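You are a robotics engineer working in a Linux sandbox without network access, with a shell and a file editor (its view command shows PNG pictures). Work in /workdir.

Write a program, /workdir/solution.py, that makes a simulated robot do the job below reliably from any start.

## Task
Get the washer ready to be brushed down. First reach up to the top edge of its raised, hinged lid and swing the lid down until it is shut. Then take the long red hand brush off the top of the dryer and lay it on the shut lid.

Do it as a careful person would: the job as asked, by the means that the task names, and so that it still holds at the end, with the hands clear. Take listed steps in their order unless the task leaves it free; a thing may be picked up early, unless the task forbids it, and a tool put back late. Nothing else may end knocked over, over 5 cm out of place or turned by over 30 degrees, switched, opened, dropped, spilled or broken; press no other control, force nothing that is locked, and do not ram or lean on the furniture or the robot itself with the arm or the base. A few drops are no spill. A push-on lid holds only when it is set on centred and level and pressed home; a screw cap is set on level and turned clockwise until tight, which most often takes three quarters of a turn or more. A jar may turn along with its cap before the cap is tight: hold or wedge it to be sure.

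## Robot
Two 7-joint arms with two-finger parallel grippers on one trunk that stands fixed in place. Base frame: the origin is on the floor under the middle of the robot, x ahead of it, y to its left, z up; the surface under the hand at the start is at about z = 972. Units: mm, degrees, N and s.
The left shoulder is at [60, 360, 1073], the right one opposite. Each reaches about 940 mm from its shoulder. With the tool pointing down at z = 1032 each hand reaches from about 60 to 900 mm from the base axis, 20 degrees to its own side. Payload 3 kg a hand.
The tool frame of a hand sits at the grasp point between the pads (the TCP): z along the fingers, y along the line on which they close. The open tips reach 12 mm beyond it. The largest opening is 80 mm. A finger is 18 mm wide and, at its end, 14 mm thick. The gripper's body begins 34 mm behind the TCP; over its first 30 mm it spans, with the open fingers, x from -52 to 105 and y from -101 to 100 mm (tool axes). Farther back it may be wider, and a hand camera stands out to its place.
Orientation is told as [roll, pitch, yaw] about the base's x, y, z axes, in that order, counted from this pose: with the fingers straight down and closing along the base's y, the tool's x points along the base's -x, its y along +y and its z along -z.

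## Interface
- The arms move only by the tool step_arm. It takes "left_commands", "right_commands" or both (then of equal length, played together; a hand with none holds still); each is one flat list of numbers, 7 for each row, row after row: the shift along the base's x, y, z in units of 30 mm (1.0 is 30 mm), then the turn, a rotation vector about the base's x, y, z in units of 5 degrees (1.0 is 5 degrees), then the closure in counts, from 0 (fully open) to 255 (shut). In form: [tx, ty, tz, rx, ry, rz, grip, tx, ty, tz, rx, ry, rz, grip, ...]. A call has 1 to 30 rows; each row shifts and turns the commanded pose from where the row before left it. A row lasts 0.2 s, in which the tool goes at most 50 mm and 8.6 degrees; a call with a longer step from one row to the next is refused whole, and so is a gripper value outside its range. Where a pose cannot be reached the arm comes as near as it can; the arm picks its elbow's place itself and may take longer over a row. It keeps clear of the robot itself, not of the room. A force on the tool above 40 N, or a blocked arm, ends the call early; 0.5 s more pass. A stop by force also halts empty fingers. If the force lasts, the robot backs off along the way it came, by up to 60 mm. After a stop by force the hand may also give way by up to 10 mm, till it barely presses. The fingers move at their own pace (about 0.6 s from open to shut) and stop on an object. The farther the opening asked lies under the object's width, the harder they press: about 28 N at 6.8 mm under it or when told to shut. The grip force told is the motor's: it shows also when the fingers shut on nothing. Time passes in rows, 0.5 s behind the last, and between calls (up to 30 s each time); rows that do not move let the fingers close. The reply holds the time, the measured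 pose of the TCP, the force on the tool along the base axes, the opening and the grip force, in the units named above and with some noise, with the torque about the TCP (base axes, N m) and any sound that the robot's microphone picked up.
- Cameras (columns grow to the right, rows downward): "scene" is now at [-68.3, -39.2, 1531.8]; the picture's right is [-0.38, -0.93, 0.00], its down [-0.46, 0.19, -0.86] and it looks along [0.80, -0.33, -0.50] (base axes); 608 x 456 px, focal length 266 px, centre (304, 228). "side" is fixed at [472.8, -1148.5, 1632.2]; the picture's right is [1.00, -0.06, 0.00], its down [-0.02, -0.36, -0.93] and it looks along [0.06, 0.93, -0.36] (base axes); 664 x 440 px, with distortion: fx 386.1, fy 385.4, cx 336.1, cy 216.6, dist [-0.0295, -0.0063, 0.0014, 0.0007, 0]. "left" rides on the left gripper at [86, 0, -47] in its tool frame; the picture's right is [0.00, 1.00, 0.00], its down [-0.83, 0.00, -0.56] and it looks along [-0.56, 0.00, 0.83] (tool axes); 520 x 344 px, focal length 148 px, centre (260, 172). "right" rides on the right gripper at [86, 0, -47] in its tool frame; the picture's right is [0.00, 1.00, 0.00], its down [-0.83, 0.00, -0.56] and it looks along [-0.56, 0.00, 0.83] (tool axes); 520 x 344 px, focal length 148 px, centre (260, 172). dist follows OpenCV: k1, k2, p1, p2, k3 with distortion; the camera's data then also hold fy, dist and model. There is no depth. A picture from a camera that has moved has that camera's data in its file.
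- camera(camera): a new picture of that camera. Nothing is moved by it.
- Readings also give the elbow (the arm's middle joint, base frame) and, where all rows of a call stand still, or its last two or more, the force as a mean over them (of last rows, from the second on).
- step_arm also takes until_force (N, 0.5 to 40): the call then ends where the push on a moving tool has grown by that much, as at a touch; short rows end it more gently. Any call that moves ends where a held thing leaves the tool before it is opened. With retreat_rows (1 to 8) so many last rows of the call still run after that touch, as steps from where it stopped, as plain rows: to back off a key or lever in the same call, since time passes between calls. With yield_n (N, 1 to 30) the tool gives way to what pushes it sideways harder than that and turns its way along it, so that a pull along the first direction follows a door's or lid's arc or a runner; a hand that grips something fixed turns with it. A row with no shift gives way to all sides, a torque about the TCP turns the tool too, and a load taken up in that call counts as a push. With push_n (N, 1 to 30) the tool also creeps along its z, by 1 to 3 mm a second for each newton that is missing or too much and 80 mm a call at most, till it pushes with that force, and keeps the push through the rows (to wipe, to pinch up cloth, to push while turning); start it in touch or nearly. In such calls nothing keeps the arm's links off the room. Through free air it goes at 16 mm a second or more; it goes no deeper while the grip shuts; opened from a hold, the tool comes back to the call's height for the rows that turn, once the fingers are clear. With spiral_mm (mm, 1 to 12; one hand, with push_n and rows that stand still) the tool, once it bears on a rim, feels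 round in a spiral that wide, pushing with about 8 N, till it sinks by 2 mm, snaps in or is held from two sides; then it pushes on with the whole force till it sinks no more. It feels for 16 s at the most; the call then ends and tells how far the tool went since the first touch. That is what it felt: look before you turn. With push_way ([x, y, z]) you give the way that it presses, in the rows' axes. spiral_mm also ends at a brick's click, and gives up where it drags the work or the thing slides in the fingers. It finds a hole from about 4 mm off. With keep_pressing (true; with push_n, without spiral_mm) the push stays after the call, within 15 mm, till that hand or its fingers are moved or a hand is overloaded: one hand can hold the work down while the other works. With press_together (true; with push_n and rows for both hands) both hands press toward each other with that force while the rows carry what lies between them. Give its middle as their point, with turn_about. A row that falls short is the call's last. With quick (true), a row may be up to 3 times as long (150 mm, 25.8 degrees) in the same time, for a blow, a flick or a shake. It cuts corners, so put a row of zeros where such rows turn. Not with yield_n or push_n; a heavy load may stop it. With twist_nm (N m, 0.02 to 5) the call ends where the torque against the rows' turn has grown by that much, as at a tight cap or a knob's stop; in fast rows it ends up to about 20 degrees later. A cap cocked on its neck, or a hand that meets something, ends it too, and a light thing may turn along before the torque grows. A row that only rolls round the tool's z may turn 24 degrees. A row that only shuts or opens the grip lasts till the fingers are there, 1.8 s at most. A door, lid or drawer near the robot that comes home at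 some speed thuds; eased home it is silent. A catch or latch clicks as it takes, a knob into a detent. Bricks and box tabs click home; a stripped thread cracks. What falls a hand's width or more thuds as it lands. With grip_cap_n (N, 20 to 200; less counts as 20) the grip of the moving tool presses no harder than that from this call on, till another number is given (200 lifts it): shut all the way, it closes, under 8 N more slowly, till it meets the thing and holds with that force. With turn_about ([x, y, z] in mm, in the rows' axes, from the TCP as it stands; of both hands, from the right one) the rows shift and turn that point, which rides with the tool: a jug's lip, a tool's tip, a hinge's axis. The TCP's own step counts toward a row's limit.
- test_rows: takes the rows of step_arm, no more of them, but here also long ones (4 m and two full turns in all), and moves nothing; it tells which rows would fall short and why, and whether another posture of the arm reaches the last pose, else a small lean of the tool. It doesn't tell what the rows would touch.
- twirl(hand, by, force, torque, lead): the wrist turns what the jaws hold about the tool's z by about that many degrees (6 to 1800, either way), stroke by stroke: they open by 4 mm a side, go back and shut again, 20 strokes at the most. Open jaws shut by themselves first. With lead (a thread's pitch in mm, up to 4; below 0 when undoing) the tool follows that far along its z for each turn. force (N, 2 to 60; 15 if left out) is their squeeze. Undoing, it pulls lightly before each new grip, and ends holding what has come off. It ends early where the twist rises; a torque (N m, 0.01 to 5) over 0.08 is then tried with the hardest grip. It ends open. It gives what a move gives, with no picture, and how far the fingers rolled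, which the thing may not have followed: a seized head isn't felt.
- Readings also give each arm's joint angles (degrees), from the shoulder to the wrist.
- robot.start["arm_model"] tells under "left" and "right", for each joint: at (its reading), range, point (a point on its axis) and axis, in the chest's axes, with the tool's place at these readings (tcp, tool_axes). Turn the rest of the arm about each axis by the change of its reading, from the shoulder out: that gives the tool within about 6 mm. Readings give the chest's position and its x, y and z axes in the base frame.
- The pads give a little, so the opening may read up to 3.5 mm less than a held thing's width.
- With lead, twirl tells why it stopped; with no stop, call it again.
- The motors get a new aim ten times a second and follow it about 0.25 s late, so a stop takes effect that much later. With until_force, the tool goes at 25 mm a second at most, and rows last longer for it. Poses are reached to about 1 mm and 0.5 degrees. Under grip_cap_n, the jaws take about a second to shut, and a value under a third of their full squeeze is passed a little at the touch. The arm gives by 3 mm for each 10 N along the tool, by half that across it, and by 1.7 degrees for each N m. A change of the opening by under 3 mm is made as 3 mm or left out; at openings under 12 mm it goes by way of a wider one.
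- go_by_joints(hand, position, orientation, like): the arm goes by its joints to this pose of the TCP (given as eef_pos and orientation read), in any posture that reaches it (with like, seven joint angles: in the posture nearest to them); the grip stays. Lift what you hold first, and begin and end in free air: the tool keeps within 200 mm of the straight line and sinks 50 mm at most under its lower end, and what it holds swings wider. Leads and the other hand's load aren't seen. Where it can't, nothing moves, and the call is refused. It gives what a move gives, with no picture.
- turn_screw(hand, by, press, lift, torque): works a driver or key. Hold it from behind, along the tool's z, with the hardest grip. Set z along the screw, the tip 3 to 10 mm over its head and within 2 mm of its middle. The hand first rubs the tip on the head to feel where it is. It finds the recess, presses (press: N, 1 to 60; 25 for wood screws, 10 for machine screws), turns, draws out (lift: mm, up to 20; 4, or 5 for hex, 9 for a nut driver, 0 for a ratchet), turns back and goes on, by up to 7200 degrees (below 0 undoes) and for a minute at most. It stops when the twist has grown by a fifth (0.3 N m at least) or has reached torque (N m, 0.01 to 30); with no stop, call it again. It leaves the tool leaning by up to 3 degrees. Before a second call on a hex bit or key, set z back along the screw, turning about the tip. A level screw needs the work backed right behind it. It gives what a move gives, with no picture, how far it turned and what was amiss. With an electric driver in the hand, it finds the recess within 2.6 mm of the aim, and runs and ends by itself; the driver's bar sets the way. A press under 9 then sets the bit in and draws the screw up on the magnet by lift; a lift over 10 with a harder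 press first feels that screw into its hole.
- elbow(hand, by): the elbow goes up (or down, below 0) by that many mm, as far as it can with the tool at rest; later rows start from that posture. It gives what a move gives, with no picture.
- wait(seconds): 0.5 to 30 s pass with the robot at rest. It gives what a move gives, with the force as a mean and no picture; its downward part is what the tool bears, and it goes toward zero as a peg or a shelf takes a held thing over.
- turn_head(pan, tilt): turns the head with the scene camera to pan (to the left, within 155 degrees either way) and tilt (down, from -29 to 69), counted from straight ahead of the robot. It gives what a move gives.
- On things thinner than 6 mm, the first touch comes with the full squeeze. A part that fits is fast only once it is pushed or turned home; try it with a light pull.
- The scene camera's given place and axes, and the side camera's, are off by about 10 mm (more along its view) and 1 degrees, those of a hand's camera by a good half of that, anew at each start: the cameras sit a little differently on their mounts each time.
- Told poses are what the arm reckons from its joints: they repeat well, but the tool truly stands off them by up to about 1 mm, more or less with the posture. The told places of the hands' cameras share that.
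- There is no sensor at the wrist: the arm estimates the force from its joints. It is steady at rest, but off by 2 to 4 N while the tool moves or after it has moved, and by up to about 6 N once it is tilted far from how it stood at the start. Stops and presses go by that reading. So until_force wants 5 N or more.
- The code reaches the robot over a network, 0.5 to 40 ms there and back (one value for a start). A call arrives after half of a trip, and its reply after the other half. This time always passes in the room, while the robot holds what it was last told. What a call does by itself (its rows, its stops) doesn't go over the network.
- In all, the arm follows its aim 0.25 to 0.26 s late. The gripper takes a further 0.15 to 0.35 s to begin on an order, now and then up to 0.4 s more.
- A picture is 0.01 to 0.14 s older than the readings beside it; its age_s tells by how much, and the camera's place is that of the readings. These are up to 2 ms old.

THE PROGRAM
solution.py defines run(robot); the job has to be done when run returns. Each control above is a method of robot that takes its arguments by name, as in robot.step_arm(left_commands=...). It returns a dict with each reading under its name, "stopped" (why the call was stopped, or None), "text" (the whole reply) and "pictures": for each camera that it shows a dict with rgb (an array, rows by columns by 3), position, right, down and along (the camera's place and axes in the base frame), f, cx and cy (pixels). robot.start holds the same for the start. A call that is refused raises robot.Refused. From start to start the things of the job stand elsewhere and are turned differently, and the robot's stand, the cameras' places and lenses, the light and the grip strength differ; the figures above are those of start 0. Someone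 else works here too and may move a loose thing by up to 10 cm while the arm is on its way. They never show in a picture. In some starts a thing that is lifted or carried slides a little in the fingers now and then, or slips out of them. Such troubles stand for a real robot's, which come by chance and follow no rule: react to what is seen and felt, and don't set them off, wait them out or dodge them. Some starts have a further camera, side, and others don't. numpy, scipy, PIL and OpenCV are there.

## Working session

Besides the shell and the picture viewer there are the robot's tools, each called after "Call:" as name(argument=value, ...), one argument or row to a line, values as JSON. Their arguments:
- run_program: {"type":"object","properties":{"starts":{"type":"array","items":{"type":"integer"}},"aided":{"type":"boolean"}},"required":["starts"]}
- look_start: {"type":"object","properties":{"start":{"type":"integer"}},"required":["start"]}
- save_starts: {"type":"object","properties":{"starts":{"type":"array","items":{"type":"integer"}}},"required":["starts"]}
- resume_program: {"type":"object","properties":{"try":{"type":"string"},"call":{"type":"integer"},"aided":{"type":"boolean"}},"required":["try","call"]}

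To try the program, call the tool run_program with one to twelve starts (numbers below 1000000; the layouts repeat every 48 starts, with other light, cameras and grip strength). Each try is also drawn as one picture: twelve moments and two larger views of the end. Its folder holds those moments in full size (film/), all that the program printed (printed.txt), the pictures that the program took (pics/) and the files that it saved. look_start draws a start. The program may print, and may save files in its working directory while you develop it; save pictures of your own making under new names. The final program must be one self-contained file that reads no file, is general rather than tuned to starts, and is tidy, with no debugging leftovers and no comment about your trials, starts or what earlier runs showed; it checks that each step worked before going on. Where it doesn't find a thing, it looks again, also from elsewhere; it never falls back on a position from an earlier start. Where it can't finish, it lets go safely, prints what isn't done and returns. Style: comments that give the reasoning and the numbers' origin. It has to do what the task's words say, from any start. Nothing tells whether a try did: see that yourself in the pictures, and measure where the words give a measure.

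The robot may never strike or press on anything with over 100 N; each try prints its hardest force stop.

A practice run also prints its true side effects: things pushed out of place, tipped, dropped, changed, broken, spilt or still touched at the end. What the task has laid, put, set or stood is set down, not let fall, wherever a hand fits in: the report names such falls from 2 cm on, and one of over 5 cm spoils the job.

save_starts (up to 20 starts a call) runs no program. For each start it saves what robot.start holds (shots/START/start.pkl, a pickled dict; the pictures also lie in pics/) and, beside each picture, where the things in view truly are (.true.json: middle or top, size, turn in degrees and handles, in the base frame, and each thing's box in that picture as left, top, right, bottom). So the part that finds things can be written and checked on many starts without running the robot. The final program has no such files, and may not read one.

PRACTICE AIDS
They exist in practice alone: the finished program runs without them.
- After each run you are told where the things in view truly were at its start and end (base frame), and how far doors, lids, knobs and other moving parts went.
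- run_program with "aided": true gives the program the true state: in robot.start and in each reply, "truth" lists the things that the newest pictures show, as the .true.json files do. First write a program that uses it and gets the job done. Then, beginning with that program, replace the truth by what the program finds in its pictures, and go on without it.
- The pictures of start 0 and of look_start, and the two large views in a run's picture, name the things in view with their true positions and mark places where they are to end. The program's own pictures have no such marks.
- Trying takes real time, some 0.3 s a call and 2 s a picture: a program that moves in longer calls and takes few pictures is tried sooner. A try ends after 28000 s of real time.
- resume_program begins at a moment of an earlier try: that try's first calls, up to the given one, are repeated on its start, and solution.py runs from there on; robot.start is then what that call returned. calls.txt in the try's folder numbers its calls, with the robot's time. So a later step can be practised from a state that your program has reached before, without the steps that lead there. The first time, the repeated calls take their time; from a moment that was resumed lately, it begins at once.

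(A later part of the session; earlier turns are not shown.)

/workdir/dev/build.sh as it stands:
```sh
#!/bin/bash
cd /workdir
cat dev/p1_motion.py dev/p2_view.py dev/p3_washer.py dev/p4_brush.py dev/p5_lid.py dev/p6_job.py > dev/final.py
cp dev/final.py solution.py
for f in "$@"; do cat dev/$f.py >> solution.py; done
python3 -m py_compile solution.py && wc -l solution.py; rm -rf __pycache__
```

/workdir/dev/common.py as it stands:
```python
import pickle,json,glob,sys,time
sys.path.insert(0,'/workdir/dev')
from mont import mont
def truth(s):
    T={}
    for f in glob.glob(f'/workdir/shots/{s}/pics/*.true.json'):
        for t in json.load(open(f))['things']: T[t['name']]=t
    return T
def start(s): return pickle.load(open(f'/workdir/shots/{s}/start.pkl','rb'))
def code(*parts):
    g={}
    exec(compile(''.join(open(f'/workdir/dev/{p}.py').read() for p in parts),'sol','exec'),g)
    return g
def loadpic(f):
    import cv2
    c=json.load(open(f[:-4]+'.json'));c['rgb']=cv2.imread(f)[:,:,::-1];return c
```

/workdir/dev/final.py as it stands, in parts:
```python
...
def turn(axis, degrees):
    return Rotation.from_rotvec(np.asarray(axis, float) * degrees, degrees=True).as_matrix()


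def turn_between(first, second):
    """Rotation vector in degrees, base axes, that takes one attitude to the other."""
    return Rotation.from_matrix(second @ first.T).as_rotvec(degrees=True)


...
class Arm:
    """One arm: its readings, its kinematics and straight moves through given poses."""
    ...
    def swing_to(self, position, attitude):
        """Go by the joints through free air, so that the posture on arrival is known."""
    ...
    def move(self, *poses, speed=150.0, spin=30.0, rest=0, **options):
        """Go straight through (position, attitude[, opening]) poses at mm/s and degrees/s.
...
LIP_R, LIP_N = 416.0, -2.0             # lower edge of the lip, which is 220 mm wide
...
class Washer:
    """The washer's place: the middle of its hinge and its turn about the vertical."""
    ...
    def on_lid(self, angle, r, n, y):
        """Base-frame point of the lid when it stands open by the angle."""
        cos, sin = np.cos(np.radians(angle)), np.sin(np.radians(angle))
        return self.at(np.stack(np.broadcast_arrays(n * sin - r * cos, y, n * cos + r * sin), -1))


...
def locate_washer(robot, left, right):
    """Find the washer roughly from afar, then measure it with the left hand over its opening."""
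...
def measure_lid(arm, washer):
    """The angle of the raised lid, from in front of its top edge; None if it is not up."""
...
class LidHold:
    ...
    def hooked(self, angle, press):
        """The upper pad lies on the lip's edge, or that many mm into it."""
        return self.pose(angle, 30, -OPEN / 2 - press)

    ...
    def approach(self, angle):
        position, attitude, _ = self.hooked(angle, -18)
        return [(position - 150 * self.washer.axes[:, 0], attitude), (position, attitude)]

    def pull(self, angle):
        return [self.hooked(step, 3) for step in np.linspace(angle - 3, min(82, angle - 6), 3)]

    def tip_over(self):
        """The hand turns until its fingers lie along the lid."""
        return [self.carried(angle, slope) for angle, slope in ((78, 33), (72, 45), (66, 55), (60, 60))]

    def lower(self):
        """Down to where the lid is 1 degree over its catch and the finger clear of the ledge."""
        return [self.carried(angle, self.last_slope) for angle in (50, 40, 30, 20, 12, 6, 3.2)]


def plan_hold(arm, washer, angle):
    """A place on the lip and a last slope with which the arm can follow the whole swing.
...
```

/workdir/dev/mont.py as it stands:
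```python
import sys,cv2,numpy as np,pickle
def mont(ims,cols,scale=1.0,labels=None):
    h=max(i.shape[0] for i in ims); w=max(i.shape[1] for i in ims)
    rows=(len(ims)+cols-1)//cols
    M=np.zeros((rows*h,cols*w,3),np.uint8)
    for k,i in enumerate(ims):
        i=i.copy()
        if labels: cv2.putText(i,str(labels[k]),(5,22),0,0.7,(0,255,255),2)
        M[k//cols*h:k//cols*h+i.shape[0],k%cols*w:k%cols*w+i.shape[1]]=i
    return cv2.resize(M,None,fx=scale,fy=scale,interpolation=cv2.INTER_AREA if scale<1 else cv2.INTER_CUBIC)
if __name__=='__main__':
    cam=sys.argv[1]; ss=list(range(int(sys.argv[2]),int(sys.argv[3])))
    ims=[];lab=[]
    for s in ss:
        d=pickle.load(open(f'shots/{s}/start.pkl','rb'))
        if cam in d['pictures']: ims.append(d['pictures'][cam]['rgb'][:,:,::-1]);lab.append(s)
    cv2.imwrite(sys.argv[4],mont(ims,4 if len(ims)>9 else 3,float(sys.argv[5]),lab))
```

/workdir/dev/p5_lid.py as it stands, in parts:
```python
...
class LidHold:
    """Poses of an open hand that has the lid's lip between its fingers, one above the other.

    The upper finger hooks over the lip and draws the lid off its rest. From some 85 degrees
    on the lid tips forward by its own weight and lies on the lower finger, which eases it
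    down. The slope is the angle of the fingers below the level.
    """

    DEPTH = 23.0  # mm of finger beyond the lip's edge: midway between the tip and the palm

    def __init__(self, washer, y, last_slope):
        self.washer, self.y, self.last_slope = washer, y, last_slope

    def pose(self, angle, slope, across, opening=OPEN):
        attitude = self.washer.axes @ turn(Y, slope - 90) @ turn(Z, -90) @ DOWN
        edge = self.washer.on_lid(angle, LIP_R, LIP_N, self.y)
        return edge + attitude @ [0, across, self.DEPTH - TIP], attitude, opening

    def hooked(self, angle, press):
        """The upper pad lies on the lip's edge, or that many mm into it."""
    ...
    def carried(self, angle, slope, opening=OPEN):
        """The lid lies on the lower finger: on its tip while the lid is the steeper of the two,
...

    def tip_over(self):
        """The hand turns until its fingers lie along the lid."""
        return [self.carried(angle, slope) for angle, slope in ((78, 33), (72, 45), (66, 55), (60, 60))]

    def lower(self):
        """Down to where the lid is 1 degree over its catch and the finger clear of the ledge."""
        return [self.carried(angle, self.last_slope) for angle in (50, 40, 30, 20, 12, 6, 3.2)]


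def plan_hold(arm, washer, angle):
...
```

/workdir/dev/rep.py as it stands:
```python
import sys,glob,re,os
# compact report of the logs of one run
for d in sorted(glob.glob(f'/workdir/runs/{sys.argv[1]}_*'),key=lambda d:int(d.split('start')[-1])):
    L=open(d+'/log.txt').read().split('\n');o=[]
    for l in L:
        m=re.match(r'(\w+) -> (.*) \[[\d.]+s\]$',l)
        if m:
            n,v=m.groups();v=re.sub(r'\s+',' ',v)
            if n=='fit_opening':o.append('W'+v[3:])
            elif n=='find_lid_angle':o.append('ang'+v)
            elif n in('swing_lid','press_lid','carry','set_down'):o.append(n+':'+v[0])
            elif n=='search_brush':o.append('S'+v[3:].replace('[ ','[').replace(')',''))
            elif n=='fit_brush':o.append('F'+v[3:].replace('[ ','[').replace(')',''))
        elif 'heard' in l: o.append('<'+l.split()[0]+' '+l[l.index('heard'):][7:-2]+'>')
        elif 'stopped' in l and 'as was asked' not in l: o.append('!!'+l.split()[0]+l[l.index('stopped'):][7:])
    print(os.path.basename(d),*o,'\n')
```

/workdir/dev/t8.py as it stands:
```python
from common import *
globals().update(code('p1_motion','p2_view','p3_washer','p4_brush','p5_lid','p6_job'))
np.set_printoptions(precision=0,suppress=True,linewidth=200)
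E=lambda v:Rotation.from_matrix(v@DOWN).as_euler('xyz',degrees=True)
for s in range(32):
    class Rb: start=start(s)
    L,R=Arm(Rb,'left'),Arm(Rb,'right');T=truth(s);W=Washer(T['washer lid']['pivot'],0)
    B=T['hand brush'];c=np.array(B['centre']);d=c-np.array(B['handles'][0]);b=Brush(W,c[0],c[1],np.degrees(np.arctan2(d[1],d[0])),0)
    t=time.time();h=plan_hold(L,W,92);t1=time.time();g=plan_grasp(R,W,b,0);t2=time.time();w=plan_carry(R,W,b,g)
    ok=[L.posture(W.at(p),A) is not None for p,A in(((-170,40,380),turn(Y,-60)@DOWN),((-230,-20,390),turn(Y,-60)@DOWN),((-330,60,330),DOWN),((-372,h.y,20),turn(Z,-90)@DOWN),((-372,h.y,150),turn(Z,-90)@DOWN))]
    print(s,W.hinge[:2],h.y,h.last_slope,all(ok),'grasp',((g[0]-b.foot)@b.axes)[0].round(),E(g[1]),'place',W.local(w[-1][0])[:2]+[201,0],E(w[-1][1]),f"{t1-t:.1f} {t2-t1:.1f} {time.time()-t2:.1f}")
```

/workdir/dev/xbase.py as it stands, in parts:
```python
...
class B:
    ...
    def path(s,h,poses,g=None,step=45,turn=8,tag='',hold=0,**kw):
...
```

```bash
cd /workdir; python3 dev/rep.py 016 | cut -c1-1300
```

```text
016_start5 W[786.5 1.1 984.5],-0.20), 0.95) ang(92.20, 0.48) swing_lid:T <46.3 click> press_lid:T S[663.2 -685.6 972.5],47.7,0, 0.87 S[664.7 -690.7 972.5],47.6,0, 0.95 F[664.7 -691.4 972.5],47.7,0, 0.92 set_down:T carry:T S[584.2 5. 992.5],47.5,0, 0.96 

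016_start7 W[887.3 351. 986. ],0.19), 0.98) ang(92.20, 0.39) swing_lid:T <44.1 click> press_lid:T S[860.5 -390.3 974. ],74.6,0, 0.86 S[861.8 -395.8 974. ],75.5,0, 0.93 F[862.6 -395.3 974. ],75.5,0, 0.90 set_down:T carry:T S[587. 237.3 994. ],121.2,0, 0.95 S[582.5 242.3 994. ],120.3,0, 0.96 F[582.8 242.5 994. ],120.2,0, 0.96 set_down:T carry:T S[685.4 350.1 994. ],120.2,0, 0.96 

016_start8 W[789.1 53.7 983.3],0.29), 0.93) ang(92.20, 0.35) <26.8 click> swing_lid:F ang(99.60, -0.01) ang(75.20, -0.02) press_lid:T S[700.3 -731.9 971.3],-115.0,0, 0.88 S[702.3 -732.7 971.3],-114.9,0, 0.93 F[702.2 -732.6 971.3],-115.1,0, 0.93 !!69.5 in row 15 (right hand): the held thing left the tool; the commanded pose is now the measured one  carry:F S[631.2 -525.9 971.3],-99.6,-90, 0.82 S[630.8 -525.2 971.3],-100.2,-90, 0.90 F[631.9 -521.1 971.3],-100.2,-90, 0.84 set_down:T carry:T S[592.9 50.4 991.3],-96.6,-90, 0.90 

016_start9 W[788. 251. 985.4],0.23), 0.98) ang(92.20, 0.34) swing_lid:T <44.6 click> press_lid:T S[475. -245. 973.4],1.4,0, 0.77 S[472.9 -243.3 973.4],1.8,0, 0.93 F[471.1 -243.5 973.4],2.0,0, 0.92 set_down:T carry:T S[569. 224.9 993.4],-58.4,0, 0.94 

016_start10 W[885.9 247.9 984.1],-0.08), 0.94) ang(92.40, 0.39) swing_lid:T <44.7 click> press_lid:T S[845.1 -211.2 972.1],152.3,0, 0.80 S[854.9 -214.9 972.1],152.8,0, 0.92 F[854. -215. 972.1],152.5,0, 0.91 !!70.3 in row 18 (right hand): the held thing left the tool; the commanded pose is now the measured one  carry:F S[731. -123.3 972.1],-135.4,-90, 0.89 S[725.8 -127.5 972.1],-135.1,-90, 0.90 F[726.7 -126.2 972.1],-135.5,-90, 0.85 set_down:T carry:T S[627.1 193.7 992.1],138.7,-90, 0.89 S[625.9 194.1 992.1],138.2,-90, 0.81 F[626.1 194.1 992.1],138.0,-90, 0.79 set_down:T carry:T S[681. 246. 992.1],141.3,-90, 0.79 

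016_start11 W[833.7 301.4 982.9],0.16), 0.91) ang(92.80, 0.42) swing_lid:T <44.5 click> press_lid:T S[693. -168.3 970.9],-35.4,0, 0.84 S[702.8 -167.3 970.9],-34.6,0, 0.92 F[702.1 -167.6 970.9],-34.6,0, 0.87 set_down:T carry:T S[583.2 244.7 990.9],-94.0,0, 0.88 
```

```bash
cd /workdir; for r in 016 012; do sed -n 9,22p runs/${r}_start8/log.txt | cut -c1-220 | sed 's/q\[[^]]*\]//; s/stopped in row//; s/(left hand): the force on the tool//'; echo; done; sed -n 8,16p runs/016_start8/calls.txt | cut -c1-200
```

```text
find_mount -> ([-5.6 -4.  13.4  0.   0.   0. ], 0.58) [0.2s]
find_lid_angle -> (92.20, 0.35) [0.1s]
plan_hold -> Hold(85,57) [0.0s]
  10.6 left swing_to [ 651.1  137.6 1374. ] err[-0.1 -0.4 -0.5] F[-2.6, -0.5, 2.0] w80.0   
  12.7 left move [ 801.   138.8 1374.5] err[-0.2  0.1 -0. ] F[-1.9, 1.2, 1.4] w80.0   
  14.3 left move [ 791.5  138.7 1362.2] err[0. 0. 0.] F[-1.7, -1.1, -0.1] w80.0   1  changed by as much as was asked; the commanded pose now l
  17.6 left move [ 718.1  138.5 1351.9] err[ 1.3  0.2 -0.3] F[-2.7, 0.0, -0.7] w80.0   
  21.3 left move [ 610.2  138.5 1364.4] err[-3.7  0.7 14.4] F[-10.0, 2.0, 18.7] w80.0   
  23.2 left move [ 577.2  138.5 1355.6] err[-9.   0.9 21.6] F[-21.3, 4.6, 31.1] w16.3   
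  24.5 left move [ 576.4  138.5 1356. ] err[-9.8  0.9 22. ] F[-23.5, 4.7, 30.8] w0.0   
  26.8 left move [ 578.2  138.3 1355.1] err[-8.   0.7 21.1] F[-3.2, -1.3, -0.4] w16.0   ['heard: click']
  28.7 left move [ 616.2  139.1 1349.7] err[ 2.3  1.3 -0.3] F[-3.8, -0.1, -0.9] w80.0   
  30.8 left move [ 496.  138. 1389.] err[ 2.1  0.8 -1. ] F[-1.8, 2.3, 0.9] w80.0   
swing_lid -> False [0.1s]

find_mount -> ([-5.6 -4.  13.4  0.   0.   0. ], 0.58) [0.2s]
find_lid_angle -> (92.20, 0.37) [0.1s]
plan_hold -> Hold(85,57) [0.0s]
  9.9 left swing_to [ 651.   137.9 1374.8] err[-0.1 -0.1  0.2] F[-2.2, 1.5, -1.8] w80.0   
  12.0 left move [ 800.5  138.2 1374.8] err[-0.6 -0.5  0.2] F[-2.1, 0.8, -1.4] w80.0   
  13.6 left move [ 791.5  139.1 1362.4] err[0. 0. 0.] F[-1.9, -0.6, 0.4] w80.0   1  changed by as much as was asked; the commanded pose now li
  16.9 left move [ 717.6  138.1 1352.3] err[ 0.9 -0.2 -0.1] F[-2.8, 1.5, -0.9] w80.0   
  20.6 left move [ 614.8  137.7 1349.2] err[ 1.  -0.1 -1. ] F[-4.8, 1.8, -1.8] w80.0   
  22.5 left move [ 586.4  138.2 1333.2] err[ 0.3  0.5 -1. ] F[-4.0, 1.4, -1.9] w16.1   
  23.8 left move [ 586.6  138.2 1333.3] err[ 0.5  0.5 -0.9] F[-4.0, 0.5, 1.0] w14.8   
  25.4 left move [ 586.6  138.1 1333.5] err[ 0.5  0.4 -0.7] F[-5.9, -0.6, -0.7] w16.1   
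  27.3 left move [ 613.7  138.3 1349.6] err[-0.1  0.5 -0.6] F[-7.1, 1.0, -2.9] w80.0   
  31.6 left move [ 422.5  138.  1077.9] err[ 1.7  1.2 -2.6] F[-2.7, 0.7, -6.7] w80.0   
  33.9 left move [ 414.6  136.7 1016.6] err[ 1.9 -0.1 -0.6] F[-0.4, 2.1, -0.1] w79.6   

8 14.3 s step_arm
9 17.6 s step_arm
10 21.3 s step_arm
11 23.2 s step_arm
12 24.5 s step_arm
13 26.8 s step_arm
14 28.7 s step_arm
15 30.8 s step_arm
16 34.2 s go_by_joints
```

View /workdir/runs/016_start8/film.png

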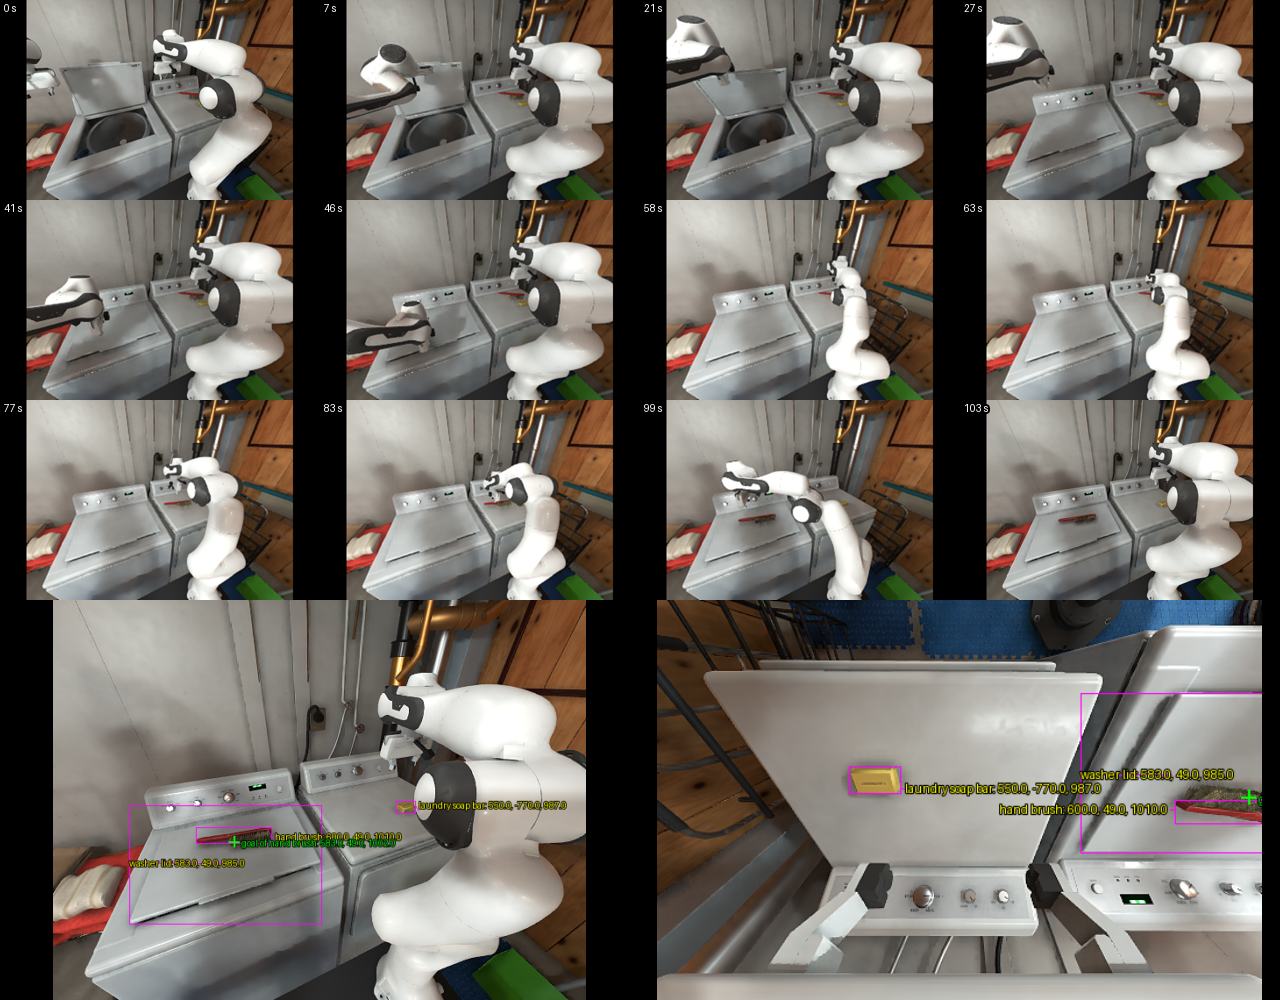

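```bash
cd /workdir; cat > dev/x.py <<'E'

def run(robot):
    L,R=Arm(robot,'left'),Arm(robot,'right')
    robot.turn_head(pan=5,tilt=25)
    W=locate_washer(robot,L,R);angle=measure_lid(L,W);hold=plan_hold(L,W,angle)
    def tr(tag):
        r=robot.camera(camera='scene')
        b=[t for t in r.get('truth',[]) if t['name']=='washer lid']
        c=np.array(b[0]['centre'])-b[0]['pivot']
        print(tag,round(np.degrees(np.arctan2(c[2],-c[0])),1),(L.position-L.aim[0]).round(),L.reply['left_contact_force'],end=' | ')
    front,above=hold.approach(angle)
    L.swing_to(*front);L.move(above,speed=100);L.move(hold.hooked(angle,12),until_force=8);tr('touch')
    for p in hold.pull(angle): L.move(p,speed=35);tr('pull')
    robot.wait(seconds=1);tr('wait')
    for p in hold.tip_over(): L.move(p,speed=60,spin=15);tr('tip')
    for p in hold.lower(): L.move(p,speed=110)
    tr('down')
E
dev/build.sh x
```

```text
964 solution.py
```

Call:
run_program(
  starts=[8,0,7],
  aided=true,
)

```text
start 8: the program ran to its end; ended at 34 s after 34 calls; force stops 0; side effects: washer lid is still touched; picture: runs/017_start8/film.png
truly, at the start (base frame, mm): washer lid middle [796.0, 49.0, 1189.0], turned to 92.0 degrees (shut 0.0, open 104.0); hand brush middle [704.0, -730.0, 1011.0], turned -115.0 degrees; washer load size dial middle [858.0, 295.0, 1058.0], turned to 60.0 degrees (shut 0.0, open 120.0); dryer heat dial middle [904.0, -456.0, 1058.0], turned to 0.0 degrees (shut 0.0, open 120.0)
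truly, at the end (base frame, mm): washer lid middle [583.0, 49.0, 993.0], turned to 2.3 degrees (shut 0.0, open 104.0); hand brush middle [704.0, -730.0, 1011.0], turned -115.0 degrees; laundry soap bar middle [550.0, -770.0, 987.0], turned -90.0 degrees; washer temperature dial middle [858.0, 190.0, 1058.0], turned to 0.0 degrees (shut 0.0, open 120.0)
truly, parts that move: washer lid turns from 0 (shut) to 104 (open) degrees: 92 at the start, 2.3 to 92 on the way, 2.3 at the end; washer load size dial turns from 0 (shut) to 120 (open) degrees: 60 at the start, 60 to 60 on the way, 60 at the end; dryer heat dial turns from 0 (shut) to 120 (open) degrees: 0 at the start, 0 to 0 on the way, 0 at the end; washer temperature dial turns from 0 (shut) to 120 (open) degrees: 0 at the start, 0 to 0 on the way, 0 at the end
touch 91.1 [0. 0. 0.] [-2.7, -0.3, 0.2] | pull 88.9 [ 2. -1. -1.] [0.5, 1.3, -1.2] | pull 85.3 [ 2. -0. -1.] [-2.7, 0.3, -0.3] | pull 78.2 [ 1. -0.  1.] [-2.3, -0.2, 1.7] | wait 77.9 [ 1. -0.  1.] [-2.3, -0.2, 1.7] | tip 78.2 [ 1. -0.  0.] [-5.1, 1.1, 1.4] | tip 72.4 [ 2.  1. -1.] [-5.9, 0.1, 0.1] | tip 66.2 [ 1.  0. -1.] [-5.0, -0.9, -1.1] | tip 60.2 [ 2.  1. -2.] [-5.3, 2.8, -3.0] | down 2.5 [ 3.  0. -1.] [-1.1, 0.6, -1.2] |

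start 0: the program ran to its end; ended at 34 s after 34 calls; force stops 0; side effects: washer lid is still touched; picture: runs/017_start0/film.png
truly, at the start (base frame, mm): washer lid middle [796.0, 49.0, 1189.0], turned to 92.0 degrees (shut 0.0, open 104.0); hand brush middle [607.0, -532.0, 1011.0], turned 18.0 degrees; washer start button middle [862.0, -190.0, 1056.0], slid to -0.0 (shut 0.0, open 5.0); dryer heat dial middle [904.0, -456.0, 1058.0], turned to 0.0 degrees (shut 0.0, open 120.0)
truly, at the end (base frame, mm): washer lid middle [583.0, 49.0, 993.0], turned to 2.3 degrees (shut 0.0, open 104.0); hand brush middle [607.0, -532.0, 1011.0], turned 18.0 degrees; laundry soap bar middle [550.0, -845.0, 987.0], turned -90.0 degrees; washer temperature dial middle [858.0, 190.0, 1058.0], turned to 0.0 degrees (shut 0.0, open 120.0)
truly, parts that move: washer lid turns from 0 (shut) to 104 (open) degrees: 92 at the start, 2.3 to 92 on the way, 2.3 at the end; washer start button slides from 0 (shut) to 5 (open) mm: -0 at the start, -0 to -0 on the way, -0 at the end; dryer heat dial turns from 0 (shut) to 120 (open) degrees: 0 at the start, 0 to 0 on the way, 0 at the end; washer temperature dial turns from 0 (shut) to 120 (open) degrees: 0 at the start, 0 to 0 on the way, 0 at the end
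touch 91.1 [0. 0. 0.] [2.0, 0.9, 0.0] | pull 88.6 [ 2. -1. -1.] [4.4, 1.4, -2.7] | pull 85.0 [ 2. -1. -1.] [2.2, 0.1, -1.5] | pull 77.9 [ 1. -0. -0.] [0.9, 1.9, 0.6] | wait 77.9 [ 1. -0. -0.] [0.9, 1.9, 0.6] | tip 77.9 [ 1. -1. -1.] [2.0, -0.7, -2.0] | tip 71.8 [ 1. -0. -1.] [-0.7, 1.3, -3.6] | tip 65.9 [ 1. -1. -1.] [0.2, 0.9, -3.4] | tip 59.9 [ 2. -1. -1.] [-1.1, 2.2, -3.8] | down 2.5 [ 3. -0. -1.] [2.3, -0.4, -2.7] |

start 7: the program ran to its end; ended at 34 s after 34 calls; force stops 0; side effects: washer lid is still touched; picture: runs/017_start7/film.png
truly, at the start (base frame, mm): washer lid middle [896.0, 349.0, 1189.0], turned to 92.0 degrees (shut 0.0, open 104.0); hand brush middle [863.0, -394.0, 1011.0], turned 75.0 degrees; laundry soap bar middle [650.0, -489.0, 987.0], turned -90.0 degrees
truly, at the end (base frame, mm): washer lid middle [683.0, 349.0, 994.0], turned to 2.6 degrees (shut 0.0, open 104.0); hand brush middle [863.0, -394.0, 1011.0], turned 75.0 degrees; laundry soap bar middle [650.0, -489.0, 987.0], turned -90.0 degrees
truly, parts that move: washer lid turns from 0 (shut) to 104 (open) degrees: 92 at the start, 2.6 to 92 on the way, 2.6 at the end; washer load size dial turns from 0 (shut) to 120 (open) degrees: 60 at the start, 60 to 60 on the way, 60 at the end; washer start button slides from 0 (shut) to 5 (open) mm: -0 at the start, -0 to -0 on the way, -0 at the end
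touch 91.1 [0. 0. 0.] [2.0, 1.5, -1.9] | pull 88.3 [-1. -0.  3.] [3.3, 1.1, 3.3] | pull 84.7 [-0. -0.  0.] [3.3, 1.4, -1.1] | pull 77.7 [-0.  0.  1.] [1.1, 0.8, -1.8] | wait 77.7 [-0.  0.  1.] [1.1, 0.8, -1.8] | tip 78.2 [-0.  0.  0.] [1.8, 0.8, -3.2] | tip 72.2 [ 0.  0. -0.] [1.2, 1.6, -3.2] | tip 66.2 [-1. -0. -0.] [-0.1, 0.4, -3.4] | tip 60.2 [-0.  0. -1.] [-2.2, 0.8, -4.5] | down 2.8 [ 1.  0. -1.] [2.2, 2.0, -7.4] |
```

```bash
cd /workdir; cat > solution.py <<'E'
import numpy as np
def run(robot):
    s=robot.start
    print(s['left_eef_pos'],s['left_orientation'],s['left_contact_force'],s['left_joint angles'])
    for c in ('left','scene','side'):
        r=robot.camera(camera=c)
        for t in r.get('truth',[]):
            if t['name']=='washer lid':
                d=np.array(t['centre'])-t['pivot'];print(c,np.degrees(np.arctan2(d[2],-d[0])))
E
```

```text
(no output)
```

Call:
resume_program(
  try="016_start8",
  call=10,
  aided=true,
)

```text
start 8: the program ran to its end; ended at 21 s after 3 calls; force stops 0; side effects: washer lid is still touched; picture: runs/018_start8/film.png
truly, at the start (base frame, mm): washer lid middle [796.0, 49.0, 1189.0], turned to 92.0 degrees (shut 0.0, open 104.0); hand brush middle [704.0, -730.0, 1011.0], turned -115.0 degrees; washer load size dial middle [858.0, 295.0, 1058.0], turned to 60.0 degrees (shut 0.0, open 120.0); dryer heat dial middle [904.0, -456.0, 1058.0], turned to 0.0 degrees (shut 0.0, open 120.0)
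truly, at the end (base frame, mm): washer lid middle [723.0, 49.0, 1179.0], turned to 71.5 degrees (shut 0.0, open 104.0); hand brush middle [704.0, -730.0, 1011.0], turned -115.0 degrees; laundry soap bar middle [550.0, -770.0, 987.0], turned -90.0 degrees; washer temperature dial middle [858.0, 190.0, 1058.0], turned to 0.0 degrees (shut 0.0, open 120.0); washer cycle dial middle [858.0, 55.0, 1058.0], turned to 0.0 degrees (shut 0.0, open 250.0); washer load size dial middle [858.0, 295.0, 1058.0], turned to 60.0 degrees (shut 0.0, open 120.0)
truly, parts that move: washer lid turns from 0 (shut) to 104 (open) degrees: 92 at the start, 71.5 to 92 on the way, 71.5 at the end; washer load size dial turns from 0 (shut) to 120 (open) degrees: 60 at the start, 60 to 60 on the way, 60 at the end; dryer heat dial turns from 0 (shut) to 120 (open) degrees: 0 at the start, 0 to 0 on the way, 0 at the end; washer temperature dial turns from 0 (shut) to 120 (open) degrees: 0 at the start, 0 to 0 on the way, 0 at the end; washer cycle dial turns from 0 (shut) to 250 (open) degrees: 0 at the start, 0 to 0 on the way, 0 at the end
[610.2, 138.5, 1364.4] [32.0, 0.0, -90.1] [-10.0, 2.0, 18.7] [23.3, -8.1, 2.0, 95.3, -14.3, 64.1, -61.8]
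left 71.56505117707799
scene 71.56505117707799
side 71.56505117707799
```

```bash
cd /workdir; ls runs/018_start8/pics runs/018_start8/film; python3 - <<'E'
import cv2,glob,sys
sys.path.insert(0,'dev')
from mont import mont
fs=sorted(f for f in glob.glob('runs/018_start8/pics/*.png') if '/000_' not in f)
print(fs)
ims=[cv2.imread(f) for f in fs if 'left' in f or 'side' in f][-2:]
cv2.imwrite('dev/m1.png',mont(ims,2,1.2))
E
```

```text
runs/018_start8/film:
00_0s.png
01_0s.png
02_7s.png
03_7s.png
04_13s.png
05_13s.png
06_21s.png
07_21s.png
08_21s.png
09_21s.png
10_21s.png
11_21s.png

runs/018_start8/pics:
015_left.json
015_left.png
016_scene.json
016_scene.png
017_side.json
017_side.png
['runs/018_start8/pics/015_left.png', 'runs/018_start8/pics/016_scene.png', 'runs/018_start8/pics/017_side.png']
```

View /workdir/dev/m1.png

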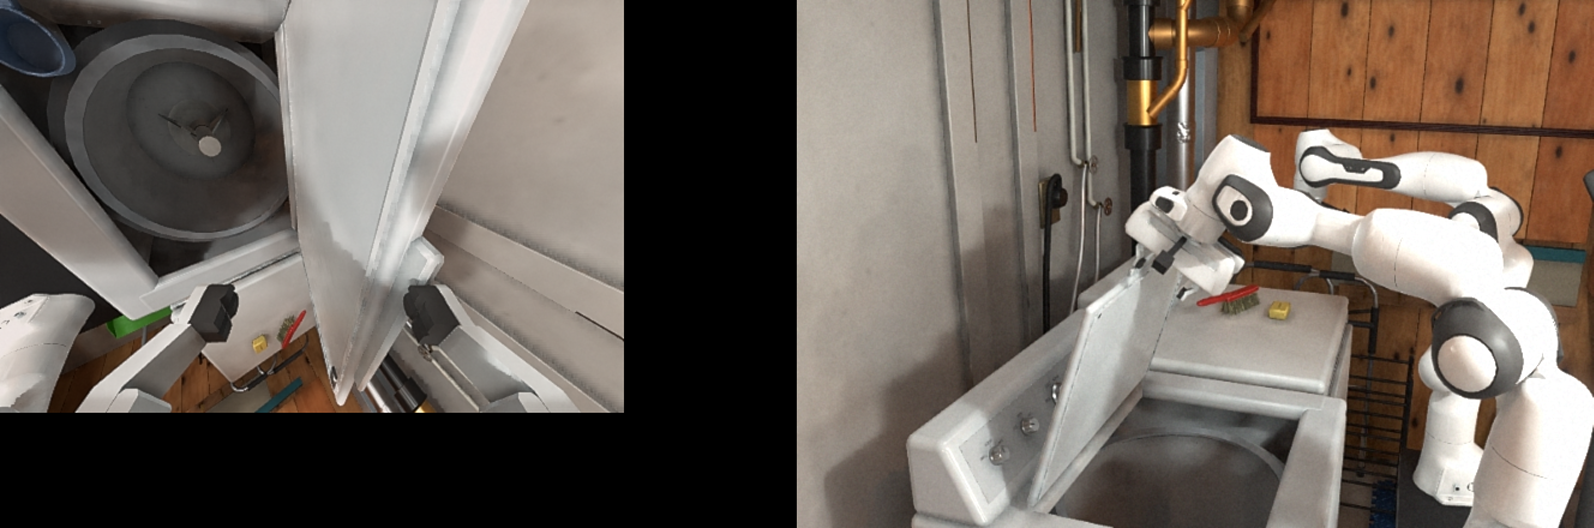

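```bash
cd /workdir; python3 - <<'E'
p='/workdir/dev/p5_lid.py';s=open(p).read()
a=s.index('    def tip_over(self):');b=s.index('    def lower(self):')
s=s[:a]+'''    def tip_over(self):
        """The hand turns until its fingers lie along the lid. They narrow, and the upper pad
        leaves the lip only so far that its tip stays 15 mm inside the lip's arc: a lid that
        lags is then drawn along, and the finger cannot come down on its edge."""
        steps = ((79, 38, 0), (74, 48, 8), (67, 56, 26))  # lid angle, slope, gap over the lip
        return ([self.pose(angle, slope, gap - self.CAGE / 2, self.CAGE) for angle, slope, gap in steps]
                + [self.carried(60, 60, self.CAGE)])

'''+s[b:]
s=s.replace('''and the palm

''','''and the palm
    CAGE = 52.0   # an opening that leaves the lid some 20 mm of play between the slanted fingers

''',1)
open(p,'w').write(s)
E
cat > dev/t11.py <<'E'
from common import *
globals().update(code('p1_motion','p2_view','p3_washer','p4_brush','p5_lid','p6_job'))
W=Washer([0,0,0],0);h=LidHold(W,0,57)
way=h.pull(92)[-1:]+h.tip_over()
for (p0,A0,o0),(p1,A1,o1) in zip(way,way[1:]):
  for t in (0,.5,1):
    p=p0+t*(p1-p0);A=turn(turn_between(A0,A1),t)@A0
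    for o in (o0+t*(o1-o0),o0):
        up=p+A@[0,o/2,12];lo=p+A@[0,-o/2,12]
        ang=np.arange(40,100,.05)
        n=np.stack([np.sin(np.radians(ang)),0*ang,np.cos(np.radians(ang))],-1)
        rest=ang[np.argmax(n@lo<-8)] if (n@lo)[0]>-8 else None
        rest=ang[np.argmin(np.abs(n@lo+8))]
        e=(W.on_lid(ang,LIP_R,LIP_N,0)-p)@A;top=ang[np.argmax(e[:,1]>o/2)]
        er=(W.on_lid(rest,LIP_R,LIP_N,0)-p)@A
        print(f"t{t} o{o:.0f} upper r {np.linalg.norm(up)-416:.0f} lower r {np.linalg.norm(lo)-416:.0f} rest {rest:.1f} upper stop {top:.1f} depth {12-er[2]:.0f}",end=' || ')
    print()
E
cd dev; python3 t11.py; python3 t8.py | cut -c1-30 | awk '{print $4,$5,$6}' | sort | uniq -c
```

```text
t0 o80 upper r -16 lower r -78 rest 77.4 upper stop 81.3 depth 48 || t0 o80 upper r -16 lower r -78 rest 77.4 upper stop 81.3 depth 48 || 
t0.5 o66 upper r -17 lower r -64 rest 76.7 upper stop 80.2 depth 43 || t0.5 o80 upper r -12 lower r -68 rest 75.8 upper stop 81.6 depth 47 || 
t1 o52 upper r -17 lower r -51 rest 76.1 upper stop 79.0 depth 36 || t1 o80 upper r -7 lower r -59 rest 74.4 upper stop 81.6 depth 44 || 
t0 o52 upper r -17 lower r -51 rest 76.1 upper stop 79.0 depth 36 || t0 o52 upper r -17 lower r -51 rest 76.1 upper stop 79.0 depth 36 || 
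t0.5 o52 upper r -17 lower r -45 rest 73.2 upper stop 77.1 depth 36 || t0.5 o52 upper r -17 lower r -45 rest 73.2 upper stop 77.1 depth 36 || 
t1 o52 upper r -17 lower r -39 rest 70.4 upper stop 75.2 depth 33 || t1 o52 upper r -17 lower r -39 rest 70.4 upper stop 75.2 depth 33 || 
t0 o52 upper r -17 lower r -39 rest 70.4 upper stop 75.2 depth 33 || t0 o52 upper r -17 lower r -39 rest 70.4 upper stop 75.2 depth 33 || 
t0.5 o52 upper r -17 lower r -33 rest 67.5 upper stop 73.0 depth 31 || t0.5 o52 upper r -17 lower r -33 rest 67.5 upper stop 73.0 depth 31 || 
t1 o52 upper r -17 lower r -27 rest 64.7 upper stop 70.7 depth 26 || t1 o52 upper r -17 lower r -27 rest 64.7 upper stop 70.7 depth 26 || 
t0 o52 upper r -17 lower r -27 rest 64.7 upper stop 70.7 depth 26 || t0 o52 upper r -17 lower r -27 rest 64.7 upper stop 70.7 depth 26 || 
t0.5 o52 upper r -19 lower r -25 rest 62.3 upper stop 68.5 depth 25 || t0.5 o52 upper r -19 lower r -25 rest 62.3 upper stop 68.5 depth 25 || 
t1 o52 upper r -21 lower r -23 rest 60.0 upper stop 66.3 depth 23 || t1 o52 upper r -21 lower r -23 rest 60.0 upper stop 66.3 depth 23 || 
      9 -85 57 True
     23 85 57 True
```

```bash
cd /workdir; dev/build.sh dbg; cat > dev/rep.py <<'E'
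import sys,glob,re,os
# compact report of the logs of one run
for d in sorted(glob.glob(f'/workdir/runs/{sys.argv[1]}_*'),key=lambda d:int(d.split('start')[-1])):
    L=open(d+'/log.txt').read().split('\n');o=[];worst=0;lid=True
    for l in L:
        m=re.match(r'(\w+) -> (.*) \[[\d.]+s\]$',l)
        e=re.search(r'err\[([^\]]*)\]',l)
        if e and lid: worst=max(worst,sum(float(x)**2 for x in e.group(1).split())**.5)
        if m:
            n,v=m.groups();v=re.sub(r'\s+',' ',v)
            if n=='find_lid_angle':o.append('ang'+v)
            elif n=='swing_lid':o.append(f'swing:{v[0]} err{worst:.0f}');lid=False
            elif n in('press_lid','carry'):o.append(n+':'+v[0])
            elif n in('search_brush','fit_brush'):
                k=re.findall(r'-?\d+\.?\d*',v)
                o.append(n[0].upper()+(f"{float(k[0]):.0f},{float(k[1]):.0f},{float(k[3]):.0f}{'' if k[4]=='0' else 'r'+k[4]}:{k[5][1:]}" if len(k)>5 else '-'))
        elif 'heard' in l: o.append('<'+l.split()[0]+' '+l[l.index('heard'):][7:-2]+'>')
        if 'stopped' in l and 'as was asked' not in l: o.append('!!'+l.split()[0]+l[l.index('hand):'):][6:40])
    print(os.path.basename(d)[4:],*o)
E
```

```text
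989 solution.py
```

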